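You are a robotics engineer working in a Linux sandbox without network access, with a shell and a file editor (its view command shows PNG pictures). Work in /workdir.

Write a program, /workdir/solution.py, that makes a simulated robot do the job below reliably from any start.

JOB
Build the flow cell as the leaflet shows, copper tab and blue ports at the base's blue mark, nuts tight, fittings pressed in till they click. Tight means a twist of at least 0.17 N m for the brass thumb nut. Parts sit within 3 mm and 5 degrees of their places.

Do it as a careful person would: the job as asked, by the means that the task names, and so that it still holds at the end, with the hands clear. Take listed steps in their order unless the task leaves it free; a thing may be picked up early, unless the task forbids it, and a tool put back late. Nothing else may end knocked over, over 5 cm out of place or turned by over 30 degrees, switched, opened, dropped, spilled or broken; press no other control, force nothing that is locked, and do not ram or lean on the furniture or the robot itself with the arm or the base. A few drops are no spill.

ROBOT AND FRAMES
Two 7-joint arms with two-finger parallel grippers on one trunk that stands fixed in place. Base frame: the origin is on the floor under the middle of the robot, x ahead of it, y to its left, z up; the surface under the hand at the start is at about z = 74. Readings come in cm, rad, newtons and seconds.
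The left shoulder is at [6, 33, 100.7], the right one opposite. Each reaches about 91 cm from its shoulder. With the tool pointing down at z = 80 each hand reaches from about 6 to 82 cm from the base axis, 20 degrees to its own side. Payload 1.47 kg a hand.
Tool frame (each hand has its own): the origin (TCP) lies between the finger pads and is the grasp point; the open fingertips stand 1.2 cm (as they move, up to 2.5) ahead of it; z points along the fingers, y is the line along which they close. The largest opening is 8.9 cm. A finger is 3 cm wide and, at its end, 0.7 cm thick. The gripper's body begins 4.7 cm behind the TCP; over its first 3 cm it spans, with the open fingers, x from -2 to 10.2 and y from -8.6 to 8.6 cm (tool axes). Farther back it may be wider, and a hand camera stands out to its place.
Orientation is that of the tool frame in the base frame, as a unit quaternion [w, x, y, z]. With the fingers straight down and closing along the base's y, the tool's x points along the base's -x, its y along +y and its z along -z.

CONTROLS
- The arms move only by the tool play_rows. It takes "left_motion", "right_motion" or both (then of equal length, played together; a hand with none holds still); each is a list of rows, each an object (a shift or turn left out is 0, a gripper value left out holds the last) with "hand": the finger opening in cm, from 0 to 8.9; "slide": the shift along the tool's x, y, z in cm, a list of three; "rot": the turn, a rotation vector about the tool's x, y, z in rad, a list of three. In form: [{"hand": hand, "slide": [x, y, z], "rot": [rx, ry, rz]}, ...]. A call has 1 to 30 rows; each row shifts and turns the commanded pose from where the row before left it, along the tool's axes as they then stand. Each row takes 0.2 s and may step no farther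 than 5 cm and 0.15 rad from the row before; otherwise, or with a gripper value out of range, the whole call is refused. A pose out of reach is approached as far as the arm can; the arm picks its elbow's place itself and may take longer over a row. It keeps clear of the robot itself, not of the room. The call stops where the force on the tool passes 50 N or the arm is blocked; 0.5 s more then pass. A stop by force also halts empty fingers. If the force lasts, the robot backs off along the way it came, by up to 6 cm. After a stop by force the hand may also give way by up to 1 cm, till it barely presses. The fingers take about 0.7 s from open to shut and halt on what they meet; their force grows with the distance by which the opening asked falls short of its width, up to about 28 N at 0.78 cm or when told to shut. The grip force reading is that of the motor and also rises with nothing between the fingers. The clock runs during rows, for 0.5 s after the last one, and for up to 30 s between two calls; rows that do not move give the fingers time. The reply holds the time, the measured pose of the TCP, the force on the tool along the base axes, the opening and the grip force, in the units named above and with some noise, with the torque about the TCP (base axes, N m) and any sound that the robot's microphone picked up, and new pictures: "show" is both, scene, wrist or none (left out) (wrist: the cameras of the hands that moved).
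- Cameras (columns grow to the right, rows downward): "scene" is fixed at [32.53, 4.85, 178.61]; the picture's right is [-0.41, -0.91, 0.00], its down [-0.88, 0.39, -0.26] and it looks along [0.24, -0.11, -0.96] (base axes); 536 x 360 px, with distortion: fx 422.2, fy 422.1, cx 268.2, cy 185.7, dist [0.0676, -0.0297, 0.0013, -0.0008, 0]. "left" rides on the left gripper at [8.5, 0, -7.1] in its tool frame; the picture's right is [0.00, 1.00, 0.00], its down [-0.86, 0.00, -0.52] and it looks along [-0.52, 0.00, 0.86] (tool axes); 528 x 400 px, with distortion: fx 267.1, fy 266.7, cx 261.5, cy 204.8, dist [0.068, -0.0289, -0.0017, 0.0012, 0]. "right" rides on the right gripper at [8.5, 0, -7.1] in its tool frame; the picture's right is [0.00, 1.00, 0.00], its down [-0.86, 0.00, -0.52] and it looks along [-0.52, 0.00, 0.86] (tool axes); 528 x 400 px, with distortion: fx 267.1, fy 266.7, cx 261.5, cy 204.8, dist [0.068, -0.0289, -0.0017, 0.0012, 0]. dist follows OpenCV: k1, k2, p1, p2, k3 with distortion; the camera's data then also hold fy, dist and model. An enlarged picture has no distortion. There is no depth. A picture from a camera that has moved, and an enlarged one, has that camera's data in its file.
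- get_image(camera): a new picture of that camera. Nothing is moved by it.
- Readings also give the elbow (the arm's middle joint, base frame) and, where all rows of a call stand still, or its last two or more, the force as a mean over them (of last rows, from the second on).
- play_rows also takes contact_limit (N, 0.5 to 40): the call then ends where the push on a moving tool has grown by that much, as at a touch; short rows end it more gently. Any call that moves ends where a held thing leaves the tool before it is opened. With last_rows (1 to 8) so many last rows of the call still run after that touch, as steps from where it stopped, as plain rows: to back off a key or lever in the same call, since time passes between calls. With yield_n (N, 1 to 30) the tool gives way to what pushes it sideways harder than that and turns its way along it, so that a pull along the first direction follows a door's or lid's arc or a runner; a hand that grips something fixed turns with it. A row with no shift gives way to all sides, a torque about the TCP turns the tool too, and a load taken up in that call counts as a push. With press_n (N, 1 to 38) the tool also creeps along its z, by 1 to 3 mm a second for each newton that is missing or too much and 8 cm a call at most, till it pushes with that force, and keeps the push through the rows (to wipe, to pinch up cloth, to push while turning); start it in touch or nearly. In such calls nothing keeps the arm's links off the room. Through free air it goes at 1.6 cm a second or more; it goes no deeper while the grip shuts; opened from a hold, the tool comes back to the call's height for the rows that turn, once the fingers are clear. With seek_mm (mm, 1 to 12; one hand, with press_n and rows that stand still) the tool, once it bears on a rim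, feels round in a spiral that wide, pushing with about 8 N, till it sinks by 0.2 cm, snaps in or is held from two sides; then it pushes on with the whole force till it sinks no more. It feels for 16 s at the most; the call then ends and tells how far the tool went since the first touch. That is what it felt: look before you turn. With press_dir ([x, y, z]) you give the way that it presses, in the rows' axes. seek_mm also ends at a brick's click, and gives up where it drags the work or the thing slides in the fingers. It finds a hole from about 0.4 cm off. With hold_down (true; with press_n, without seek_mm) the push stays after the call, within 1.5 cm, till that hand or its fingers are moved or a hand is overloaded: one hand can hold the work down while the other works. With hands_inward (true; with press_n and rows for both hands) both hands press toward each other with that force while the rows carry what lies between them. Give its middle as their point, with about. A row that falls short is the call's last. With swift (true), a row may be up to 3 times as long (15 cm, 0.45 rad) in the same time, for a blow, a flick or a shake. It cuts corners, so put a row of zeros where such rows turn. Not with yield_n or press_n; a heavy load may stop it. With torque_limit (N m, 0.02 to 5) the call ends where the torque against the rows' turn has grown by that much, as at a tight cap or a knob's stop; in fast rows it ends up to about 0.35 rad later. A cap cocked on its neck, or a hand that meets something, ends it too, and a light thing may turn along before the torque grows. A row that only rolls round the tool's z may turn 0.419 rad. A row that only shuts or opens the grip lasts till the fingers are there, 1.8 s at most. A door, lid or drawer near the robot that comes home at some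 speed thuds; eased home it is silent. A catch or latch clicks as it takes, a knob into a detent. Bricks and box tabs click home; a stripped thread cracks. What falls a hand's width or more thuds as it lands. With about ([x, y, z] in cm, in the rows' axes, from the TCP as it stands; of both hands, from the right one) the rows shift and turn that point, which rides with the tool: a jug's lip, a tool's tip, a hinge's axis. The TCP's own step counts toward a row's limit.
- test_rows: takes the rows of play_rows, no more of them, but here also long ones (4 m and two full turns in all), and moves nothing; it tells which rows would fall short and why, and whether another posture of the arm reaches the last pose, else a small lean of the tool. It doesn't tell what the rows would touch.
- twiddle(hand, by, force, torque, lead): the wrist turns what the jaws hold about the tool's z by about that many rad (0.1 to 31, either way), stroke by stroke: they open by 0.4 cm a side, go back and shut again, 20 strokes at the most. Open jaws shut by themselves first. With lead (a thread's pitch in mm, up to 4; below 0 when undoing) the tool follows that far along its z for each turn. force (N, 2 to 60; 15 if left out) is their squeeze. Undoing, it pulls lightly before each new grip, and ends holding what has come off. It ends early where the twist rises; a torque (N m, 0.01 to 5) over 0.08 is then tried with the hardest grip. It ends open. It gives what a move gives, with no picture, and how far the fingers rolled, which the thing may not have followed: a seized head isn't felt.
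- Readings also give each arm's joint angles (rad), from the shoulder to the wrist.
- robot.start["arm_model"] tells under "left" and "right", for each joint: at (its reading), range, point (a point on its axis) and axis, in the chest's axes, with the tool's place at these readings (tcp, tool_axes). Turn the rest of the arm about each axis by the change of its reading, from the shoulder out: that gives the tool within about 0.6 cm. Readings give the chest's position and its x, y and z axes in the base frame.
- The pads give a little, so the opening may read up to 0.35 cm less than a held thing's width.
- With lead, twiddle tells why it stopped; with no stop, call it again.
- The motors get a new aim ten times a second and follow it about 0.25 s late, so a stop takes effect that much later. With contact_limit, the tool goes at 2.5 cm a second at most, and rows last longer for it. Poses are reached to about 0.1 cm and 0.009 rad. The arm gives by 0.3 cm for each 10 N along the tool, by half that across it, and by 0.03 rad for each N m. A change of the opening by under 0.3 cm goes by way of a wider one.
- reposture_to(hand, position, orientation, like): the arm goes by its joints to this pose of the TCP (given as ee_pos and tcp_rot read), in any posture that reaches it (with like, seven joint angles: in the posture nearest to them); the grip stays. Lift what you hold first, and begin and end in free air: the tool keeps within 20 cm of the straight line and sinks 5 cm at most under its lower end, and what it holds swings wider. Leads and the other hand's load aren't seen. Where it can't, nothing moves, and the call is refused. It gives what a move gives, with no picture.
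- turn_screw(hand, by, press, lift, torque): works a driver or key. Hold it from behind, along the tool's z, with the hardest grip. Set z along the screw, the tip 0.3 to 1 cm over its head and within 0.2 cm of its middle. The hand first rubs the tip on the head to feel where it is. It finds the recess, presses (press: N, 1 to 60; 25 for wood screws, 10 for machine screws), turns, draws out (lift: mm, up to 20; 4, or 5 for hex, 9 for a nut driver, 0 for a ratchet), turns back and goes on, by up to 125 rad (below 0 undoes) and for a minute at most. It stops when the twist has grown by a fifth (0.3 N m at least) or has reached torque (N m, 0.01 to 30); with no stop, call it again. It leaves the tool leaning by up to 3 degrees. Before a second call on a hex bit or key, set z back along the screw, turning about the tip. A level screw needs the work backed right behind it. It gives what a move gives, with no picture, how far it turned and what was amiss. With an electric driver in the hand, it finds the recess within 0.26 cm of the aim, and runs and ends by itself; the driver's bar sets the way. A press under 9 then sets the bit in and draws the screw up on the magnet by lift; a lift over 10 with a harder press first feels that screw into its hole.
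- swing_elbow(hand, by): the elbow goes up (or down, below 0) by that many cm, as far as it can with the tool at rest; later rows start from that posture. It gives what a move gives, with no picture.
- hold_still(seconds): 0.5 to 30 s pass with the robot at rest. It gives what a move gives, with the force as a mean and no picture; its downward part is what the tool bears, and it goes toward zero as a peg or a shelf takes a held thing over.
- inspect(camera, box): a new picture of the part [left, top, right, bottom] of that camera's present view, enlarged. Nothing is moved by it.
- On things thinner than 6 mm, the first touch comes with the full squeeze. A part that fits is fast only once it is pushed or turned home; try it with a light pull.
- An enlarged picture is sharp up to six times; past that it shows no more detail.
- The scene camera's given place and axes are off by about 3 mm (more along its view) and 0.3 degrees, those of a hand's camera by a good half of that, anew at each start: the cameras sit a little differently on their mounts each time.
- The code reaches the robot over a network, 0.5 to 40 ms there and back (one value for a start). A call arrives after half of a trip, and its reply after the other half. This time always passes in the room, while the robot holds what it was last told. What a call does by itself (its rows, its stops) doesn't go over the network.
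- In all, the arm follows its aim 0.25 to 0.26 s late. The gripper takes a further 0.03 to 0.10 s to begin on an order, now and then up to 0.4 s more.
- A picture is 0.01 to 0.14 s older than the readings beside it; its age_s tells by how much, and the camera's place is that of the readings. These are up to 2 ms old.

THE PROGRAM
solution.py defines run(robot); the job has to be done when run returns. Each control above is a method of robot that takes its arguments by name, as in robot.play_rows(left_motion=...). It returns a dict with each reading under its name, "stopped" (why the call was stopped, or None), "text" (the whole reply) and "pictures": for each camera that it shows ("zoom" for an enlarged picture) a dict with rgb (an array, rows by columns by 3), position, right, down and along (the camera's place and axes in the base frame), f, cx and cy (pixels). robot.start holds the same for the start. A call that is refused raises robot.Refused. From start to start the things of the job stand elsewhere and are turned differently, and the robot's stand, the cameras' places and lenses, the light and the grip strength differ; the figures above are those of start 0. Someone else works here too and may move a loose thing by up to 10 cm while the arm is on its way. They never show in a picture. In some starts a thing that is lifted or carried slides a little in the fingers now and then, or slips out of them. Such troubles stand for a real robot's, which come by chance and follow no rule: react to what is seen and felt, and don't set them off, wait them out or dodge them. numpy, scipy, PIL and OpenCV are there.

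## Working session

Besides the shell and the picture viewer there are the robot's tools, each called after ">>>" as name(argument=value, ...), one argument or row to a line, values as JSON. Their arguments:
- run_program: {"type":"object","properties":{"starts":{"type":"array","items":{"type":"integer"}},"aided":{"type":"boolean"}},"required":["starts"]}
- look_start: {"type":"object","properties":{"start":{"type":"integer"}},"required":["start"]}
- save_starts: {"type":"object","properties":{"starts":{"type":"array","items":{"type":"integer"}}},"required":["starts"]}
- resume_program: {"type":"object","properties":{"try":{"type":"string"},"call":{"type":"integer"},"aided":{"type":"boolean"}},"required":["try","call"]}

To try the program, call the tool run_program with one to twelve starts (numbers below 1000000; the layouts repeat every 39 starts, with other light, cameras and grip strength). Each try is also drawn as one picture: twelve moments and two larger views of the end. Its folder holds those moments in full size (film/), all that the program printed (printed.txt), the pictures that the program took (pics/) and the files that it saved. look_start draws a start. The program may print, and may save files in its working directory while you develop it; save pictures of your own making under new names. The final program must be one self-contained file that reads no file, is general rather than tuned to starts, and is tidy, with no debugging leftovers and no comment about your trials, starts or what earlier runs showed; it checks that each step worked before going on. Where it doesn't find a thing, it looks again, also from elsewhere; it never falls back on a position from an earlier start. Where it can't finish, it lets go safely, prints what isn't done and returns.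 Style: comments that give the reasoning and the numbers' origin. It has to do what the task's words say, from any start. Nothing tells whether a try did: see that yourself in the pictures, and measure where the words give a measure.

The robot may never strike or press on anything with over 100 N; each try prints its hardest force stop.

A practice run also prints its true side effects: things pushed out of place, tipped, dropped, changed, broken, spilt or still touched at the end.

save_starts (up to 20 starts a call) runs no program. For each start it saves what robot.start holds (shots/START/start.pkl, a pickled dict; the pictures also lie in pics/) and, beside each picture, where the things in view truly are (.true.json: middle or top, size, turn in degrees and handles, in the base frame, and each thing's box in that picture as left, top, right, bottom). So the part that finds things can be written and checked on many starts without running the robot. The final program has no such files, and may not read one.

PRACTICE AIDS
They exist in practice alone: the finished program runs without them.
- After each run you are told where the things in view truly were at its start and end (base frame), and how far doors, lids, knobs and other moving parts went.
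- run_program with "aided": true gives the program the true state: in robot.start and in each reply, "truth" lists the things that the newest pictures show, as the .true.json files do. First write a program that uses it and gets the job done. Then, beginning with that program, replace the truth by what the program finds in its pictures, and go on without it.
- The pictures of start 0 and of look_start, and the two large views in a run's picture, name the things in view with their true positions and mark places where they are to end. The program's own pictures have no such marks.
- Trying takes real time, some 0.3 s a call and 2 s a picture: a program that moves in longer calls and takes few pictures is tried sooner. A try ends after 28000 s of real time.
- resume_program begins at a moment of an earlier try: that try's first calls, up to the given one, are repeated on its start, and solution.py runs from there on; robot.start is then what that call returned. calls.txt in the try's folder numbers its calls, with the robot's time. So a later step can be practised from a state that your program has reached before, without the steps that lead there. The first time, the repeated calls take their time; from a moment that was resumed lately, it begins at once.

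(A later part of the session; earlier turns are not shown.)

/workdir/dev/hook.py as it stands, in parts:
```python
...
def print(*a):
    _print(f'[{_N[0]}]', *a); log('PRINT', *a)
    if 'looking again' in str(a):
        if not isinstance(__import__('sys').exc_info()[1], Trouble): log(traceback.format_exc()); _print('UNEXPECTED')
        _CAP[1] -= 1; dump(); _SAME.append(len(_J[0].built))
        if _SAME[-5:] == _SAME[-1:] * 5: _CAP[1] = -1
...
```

```bash
cd /workdir && python3 - <<'E'
import tokenize
out=[]
for t in tokenize.generate_tokens(open('solution.py').readline):
    if t.start[0]<2030 and (t.type==tokenize.COMMENT and '-----' not in t.string or t.type==tokenize.STRING and t.string.startswith('"""')): out.append(f"{t.start[0]} {' '.join(t.string.split()).strip(chr(34))}")
s='\n'.join(out); print(len(s)); print(s[:29000])
E
```

```text
18989
1 Builds the flow cell that the leaflet shows. The right hand does the assembly; the left hand only brings parts that the right one cannot reach. Parts are found by fitting models of their edges to the hand cameras' pictures: roughly in a survey from above, exactly from close by before each grasp, and once more in the fingers. Lengths are in cm, angles in rad, forces in N; poses are 4 x 4 matrices in the base frame. 
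23 A step did not work out; the text says what was seen or felt.
27 The robot did not take an order, and nothing has moved.
31 # Poses
40 The pose made of a shift and a rotation vector.
55 Shift and rotation vector that lead from pose A to pose B, in A's axes.
69 Distance of two poses as seen from above.
94 # Shapes. All sizes were measured in enlarged hand-camera pictures. A shape's origin is the
95 # middle of its foot; x runs along its length, from the blue end to the red end.
108 # so that the sides' middles lie on the circle
113 The edges that a camera can see of a thing, and the blocks that it fills.
116 # point, direction and the normals of its two faces
117 # x, y, bottom z and radius, top z and radius
118 # pose of the middle, half sizes, radius of the corners
119 # the corners of the first rim
122 The edge of a top (face=1) or bottom face; corners go anticlockwise round the solid.
155 Points and directions of the edges that face an eye (given in the shape's frame).
172 Points on the surfaces of some blocks.
185 Each point's distance to the nearest block (below 0 inside one), up to a limit.
201 # crosswise, to clamp evenly
204 # a fitting's knurled body: bottom, top, radius; the spigot is below it
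243 A knurled head on a narrower collar; the thread takes only with the collar down.
264 The piece of the ribbed board under one plate: two rails on a thin sheet.
272 A board that leans back from its foot, which runs along y.
281 The row of boxes left of the parts board, known by its end box. Bottles and tanks stand on it, and hoses lie before it.
289 A sort of thing. width: between the faces by which it is held; tips: how far over its foot the fingertips end then; period: the turn after which it is the same again (0 if round).
298 Points on the top that keep clear of its edges.
304 The poses that are as good as T.
309 All the ways to pinch it: the point midway between the pads, the line along which they close, and the width there.
323 # The tips stay just clear of the base under the first plate, of the gasket round the felt, and
324 # of the end plate under a nut; on a fitting they are high enough to open beside its neighbours.
326 # what stands out of the stack; the base is drawn by it
332 # what those five have in common
345 # Steps 2 to 12 of the leaflet, each with the height of its foot over the base's foot.
350 # a nut sinks this far over its rod until the threads meet
352 # All the parts in their order, with the spots at which they are let go, in the base's frame.
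355 # the indices of the felt and the end plate there
371 # The gripper, in its tool frame (measured in pictures from the other hand's camera)
375 How far the fingertips stand ahead of the TCP.
380 Each finger is a pad plate with a rib on its back, and two links that lead to the body.
391 # Pictures and the fitting of shapes to them
395 Bilinear values of an image at an array of (column, row) pairs; 0 outside.
397 # remap takes no longer side than 32767
404 The squared colour gradient as a vector of doubled angle, so that polarity drops out.
411 Which points have a block between them and the eye.
414 # Shrunk a little, so that a block does not hide its own edges.
425 An enlarged (and hence undistorted) picture of a hand camera.
438 mount: how the camera really sits, relative to the pose that comes with the picture.
454 Where the rays through some pixels meet the level z.
467 The median colour at those points that are in view, or None.
473 The edge strength along the normals of a shape's visible edges, in one picture, and how far each edge moves along its normal when the shape or the camera moves.
488 # pixels per cm
501 # Grain makes gradients of up to about 1 level a pixel; from 5 on an edge counts in full.
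506 How well the edges would be met after each of these changes of the pose.
514 Each edge's distance to the picture's edge that goes with it, and the trust in that.
522 The uncertainty of a pose that is known to be level at a known height.
532 The pose near T at which a shape's edges best meet those in the pictures, and the share of its visible edges that is found there. spread: how far T may be off, as three shifts and three turns in its own axes, or in those of the pose axes. blocks: what else may hide it.
537 # in units of the spread
538 # a random search that narrows round by round
547 # least squares for the last fraction of a pixel
553 # Neighbouring samples share their errors, so about ten of them count as one.
560 The share of a shape's visible edges that the pictures show at just this pose.
566 Fits a level thing's pose and the camera's mount together, from views of several sides.
567 # Each view alone tells where the thing seems to be; the mount has to explain the differences.
591 The edges of several pictures, laid over each other on one level and seen from above. What lies on that level adds up; what lies above or below it is smeared out.
602 # saturates from 4 levels a cell
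609 Poses (best first) at which these edges meet the pictures' with a score over least.
627 # Finding the things
630 # the bench from its front edge to the leaflet, wall to yellow tape
638 A small grid of points at which to take a colour.
643 Colours are relative to the grey of the bench, so that light and colour cast drop out. Each bound lies about midway between what the coloured parts and the grey ones measure.
652 # orange, even where glare makes it pale
656 The share of each pixel of a part of the picture that some blocks would cover.
669 The pose of a round thing on its side, with the middle of its body over x, y.
674 Finds things in a set of pictures. What it has found hides and excludes what it seeks next.
680 Glare only adds light, so the darkest views show a thing's own colour best; among many, the very darkest may have the hand's shadow.
687 Whether a point lies in or under something that is already known.
691 Takes the best of these things, as many of each kind as are wanted and one a place.
704 Things with the outline of one kind that stand level, with their foot at a given height.
716 Long straight edges on the bench, nearest first; the others lie on what stands there.
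728 # The foot line says little about where the board ends, so several places along it are tried.
731 # a board whose end is out of view has explained less
740 # Other boxes in the row score up to 0.55; only the end one bears a bottle with a blue cap.
742 # it faces the robot
745 How many ports have the right colour if the end plate lies like this.
754 How well the pictures show a rim on a thin plate's top.
758 T or its half turn, whichever puts the kind's tab where the pictures show one.
763 Tells the five sorts of plate apart by colour and window.
767 # some may glare white
769 # Level gaskets measure up to 0.6 of the bench's grey, the others 1.1 or more.
774 # a frame's top lies higher than that of the others
783 Whether the top of a felt pad at this pose is as dark as it should be.
791 The top of what a small thing would rest on at this place.
797 The ways in which a round thing may stand and lie so that its middle shows at a pixel.
799 # the barb draws the colour's middle up
811 How well the coloured part of a round thing covers the patches of its colour.
813 # a fitting's spigot is grey
820 # not its neighbours
822 # Views disagree by a few mm, so the outlines are compared with their middles joined.
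830 The posture that best explains a patch of colour, by its edges and its outline.
840 The hoses that lie before the apparatus end in plugs much like the fittings.
845 Nuts or fittings, upright or on their side, found by their colour.
859 A thing fitted anew near its last pose.
863 # a turn about its own axis means nothing
868 How clearly the base's label shows with its blue patch at the -x end of this pose, or None if the side that would bear it is not seen.
881 # Finding a part that has fallen: it may lie on or lean against anything, in any attitude
885 The straight edges of a picture that none of the known things accounts for.
905 For each direction, a map of the distance to the nearest line that runs about that way.
913 How many pixels five points on each line from a to b lie from the drawn lines.
923 The edges, as pairs of points in space, that this picture and another may have in common.
925 # 1.5 cm from 44 cm
930 # Where the rays graze the other picture's plane, the distance is too uncertain.
939 For each line in space from a to b, the share of it that has an edge here.
944 The same for the outlines of faces. One that is seen edge-on would match any single line, so it counts for less.
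951 The poses, face up, in which a side of a flat part's top begins or ends like one of these edges and runs along it.
961 # the other half is the same again
970 Seeks one part of a given kind, anywhere or within reach of a given point.
976 Whether a part at this pose lies on something, and not in it.
978 # spigots go in holes
984 The share of a flat part's face that is free of edges, as a true face is.
995 Edges that nothing known accounts for fix a pose, but for its roll about the edge.
1000 # Two pictures agree on any guess, and some of the others may not see the part at all.
1018 The middles of the largest lumps of free space that show a colour in every picture.
1041 # The outline hardly tells which way up a nut is, nor a fitting on a ring of its own colour.
1064 # tipped from the light
1069 The best match for the part, or None.
1079 A pose that is level, or on the bench or the rails, as far as pictures can tell, made exactly so.
1088 # An arm: where it can go without touching anything, and its moves
1091 # the hand camera in the tool frame: its right, down and forward
1094 # at this height of the TCP a held fitting passes 2 cm over the finished cell
1098 Fingers down with the camera on the side that yaw points to. A positive pitch tips the fingers toward that side too, which brings the camera up and the wrist back.
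1105 Points on the fingers, and points on the gripper's body, the camera and its cable box.
1112 An arm's joints, as robot.start describes them.
1125 The tool's pose, and each joint's place and axis.
1134 Joint angles for a tool pose with the elbow up and joint 3 given, or None.
1152 # at about 0.4 the arm is stretched straight
1159 Near a straight elbow or wrist, small moves of the tool need large turns of the joints.
1164 Centres and radii of balls that cover the arm (sized in pictures from the other hand).
1166 # axes are mirrored
1178 The least gap between the hand and anything else; the body gets 0.5 cm more.
1185 How far the fingers would reach into the bench.
1190 A tool pose moved as nearly upward as the fingers can slide off what lies between them.
1195 The least opening that allows for the errors of a picture, or that frees a thing.
1203 The moves of one arm. Through free air it goes by its joints along a checked way; near things it goes in straight lines, which it keeps to about 0.03 cm when it may yield.
1208 # While one arm works, the other hand waits at its place of rest; a box covers it to the wrist.
1212 # what the fingers hold, posed in the tool frame; its width
1246 Shuts far enough for the full squeeze; what is left to shut shows if the thing is lost.
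1259 Goes straight to a pose, by pace cm a row. With a guard (N) it ends at a touch, and tells whether there was one.
1274 Goes straight down to a height, or until it bears, and gives way easily to the sides.
1281 # one that is held by its end hangs lower
1287 Joint angles for the first pose, in a posture that keeps off the room in all of them.
1301 The postures by which the joints can go to another one, clear of everything: none where the direct way is free, else two on a way that bows out; None if there is no way.
1324 Goes to a pose and posture, and tells whether there was a free way.
1335 One leg of a way. Where the robot refuses it as a whole, it is gone in halves.
1350 Goes to the first of some poses that it has room for, and tells whether there was one.
1362 An enlarged picture that holds these points, as far as the camera sees them.
1371 # Choosing grasps
1374 # Pitches of the tool in degrees. A pitched tool reaches up to 14 cm farther. A thing taken
1375 # lying at 55 degrees is upright at 35 degrees the other way, with the hand just off the bench.
1377 # from the shoulder, with the fingers straight down and some bend in the elbow
1378 # the gap that the hand keeps in a usual grasp
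1379 # pitched farther, the gripper's body lies on the bench
1380 # the gap still taken once a plan is under way; it is within a picture's error
1381 # round here the right hand can take any attitude
1385 A tool pose on a thing, with the width between the pads there, how awkward it is, the gap that the hand has to keep, and how far the fingers stand out under the thing's foot.
1402 The tool pose with the fingertips' lowest corner at a given height, at which the pads meet a thing on a level line that has a given point for its middle.
1413 Grasps across the middle of a level thing, or of a round one on its side. The least pitch that will do is the best.
1417 # also off its middle, for the fingers to pass something or the bench
1432 Any grasp that the fingers can get on a thing that is tilted or hemmed in.
1436 # a round thing would squirt out of so shallow a grip
1438 # by the edge of the pads
1439 # so that one of its closing lines is level
1450 # Best are an upright hand, a deep grip near the middle and little to fall when set down.
1458 T, raised or lowered so that the thing just touches the bench.
1467 On the rails a plate has to lie along them; on the bench any heading will do.
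1472 For a thing that the hand cannot turn upright in one go: on its side if it is round, else tipped so little that it falls flat when it is let go.
1485 The thing with the same side up as now.
1494 Where to draw the base for its rods to be within the arm's reach: not far, not turned by much, touching nothing on the way, and leaving the parts round it room for the fingers.
1516 Finds ways to take a thing and put it elsewhere, among the other things as they now stand.
1522 What it costs to come down on a tool pose from the height of travel (infinite where that cannot be done), and the joint angles up there.
1538 What it costs to come down on a grasp and shut the fingers there. A grasp much like one that has just failed is second best; after two failures it is out.
1545 The best of some targets for a thing that lies in the tool as hold says, or None. Where the fingers stand out under it, it falls the rest, which a fitting on its spigot does not bear.
1558 The best arm and grasp with which a thing can be brought to one of the targets, or None.
1569 Where a thing can be set down upright with room round it, nearest first.
1582 An arm, a grasp and the poses at which to set a thing down, so that the first of the arms can go on from there; or None.
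1613 For each way that a thing is free to slide, the room that it gains and the best shift.
1623 For a thing that is too hemmed in for any grasp: the tool poses by which the shut fingertips come up to it and push it into the open; or None.
1639 # the fingers would only graze it, or have no room
1653 # The bench: what stands where, and how the hands take things and set them down
1656 # Camera places 44 cm over the bench and the tool's pitch there; each picture covers 52 x 40 cm.
1658 # over the apparatus
1659 # half the size of the base with its rods, and a little more
1664 # for each kind, where a part of it last went missing
1667 # the parts in the cell by their index in PARTS, posed in the base's frame
1669 # the tool poses of the grasps that were tried since one last held
1687 Takes the other arm out of this one's way.
1692 # open fingers hide the least
1697 Pictures from high up; in each survey they are taken from somewhat different places.
1702 # the part that the fingers leave free
1708 Pictures of a box on the bench from 25 cm, one from each side that the arm gets to.
1719 A close picture of some things, from where the hand is.
1724 A thing's pose and score in some pictures, with all the others as what may hide it.
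1730 Once the end plate is on, it hides most of the base; it has 0.07 cm of play on the rods.
1741 Measures the part in the fingers, and tells whether it has slid there; the pads leave it three ways to move. A small part's size says little about its distance from the camera, so it is taken to sit where it was grasped, or straight below, while the picture allows.
1749 # well-seated parts score 0.55 or more, keeled ones under 0.4
1762 Finds the bare base and its blue mark, and how the camera sits on its mount.
1776 Finds the cell again; it may have been shifted, or a part may have fallen on it. Returns the close pictures of it.
1793 The parts that are still to be built in, as far as they stand or lie in a usual way.
1813 The kinds of the parts that are neither in the cell nor among these.
1820 Looks from all sides for a part that may lie in any attitude within reach of a place, and notes it. A match that is off to one side gets a look of its own.
1836 Sets what a survey has found against what was known. Whatever is new, moved or missing may have fallen, and its attitude cannot be told from far above.
1844 # Those that were there before may be covered now; the look before their grasp will tell.
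1857 Finds the room, the cell and all parts that are still to be built in.
1860 # the elbow works close to it; tipping the hand is safe before that
1865 # Most of what the pictures show is bench.
1878 # it may be in the way; if it stays unseen, its step will tell
1884 A part, an arm, a grasp, and where to set it down first if it can't go straight in. One that has fallen comes first, since it may be in the way.
1904 Pushes a part out of a corner, more gently than would shift the cell.
1916 Goes to the height of travel over a tool pose, in a posture that is good down there.
1936 # the pads hold a thin plate only from its very floor
1939 # the fingers have centred it
1946 Ends with a part in the right hand, held so that it can be put at one of the targets.
1954 # The left camera's mount is not measured, so its distances are off by some 0.15 cm.
1965 # it was not tried; the part's true place calls for a new plan
1979 Carries the load over the best of some targets, which it returns.
1987 Returns the part, marked as fallen unless it is sure to stay just as it is put.
1992 # however it hangs, the descent ends where it touches
2008 Sets down what the hands hold, upright if that can be done, and lifts them.
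```

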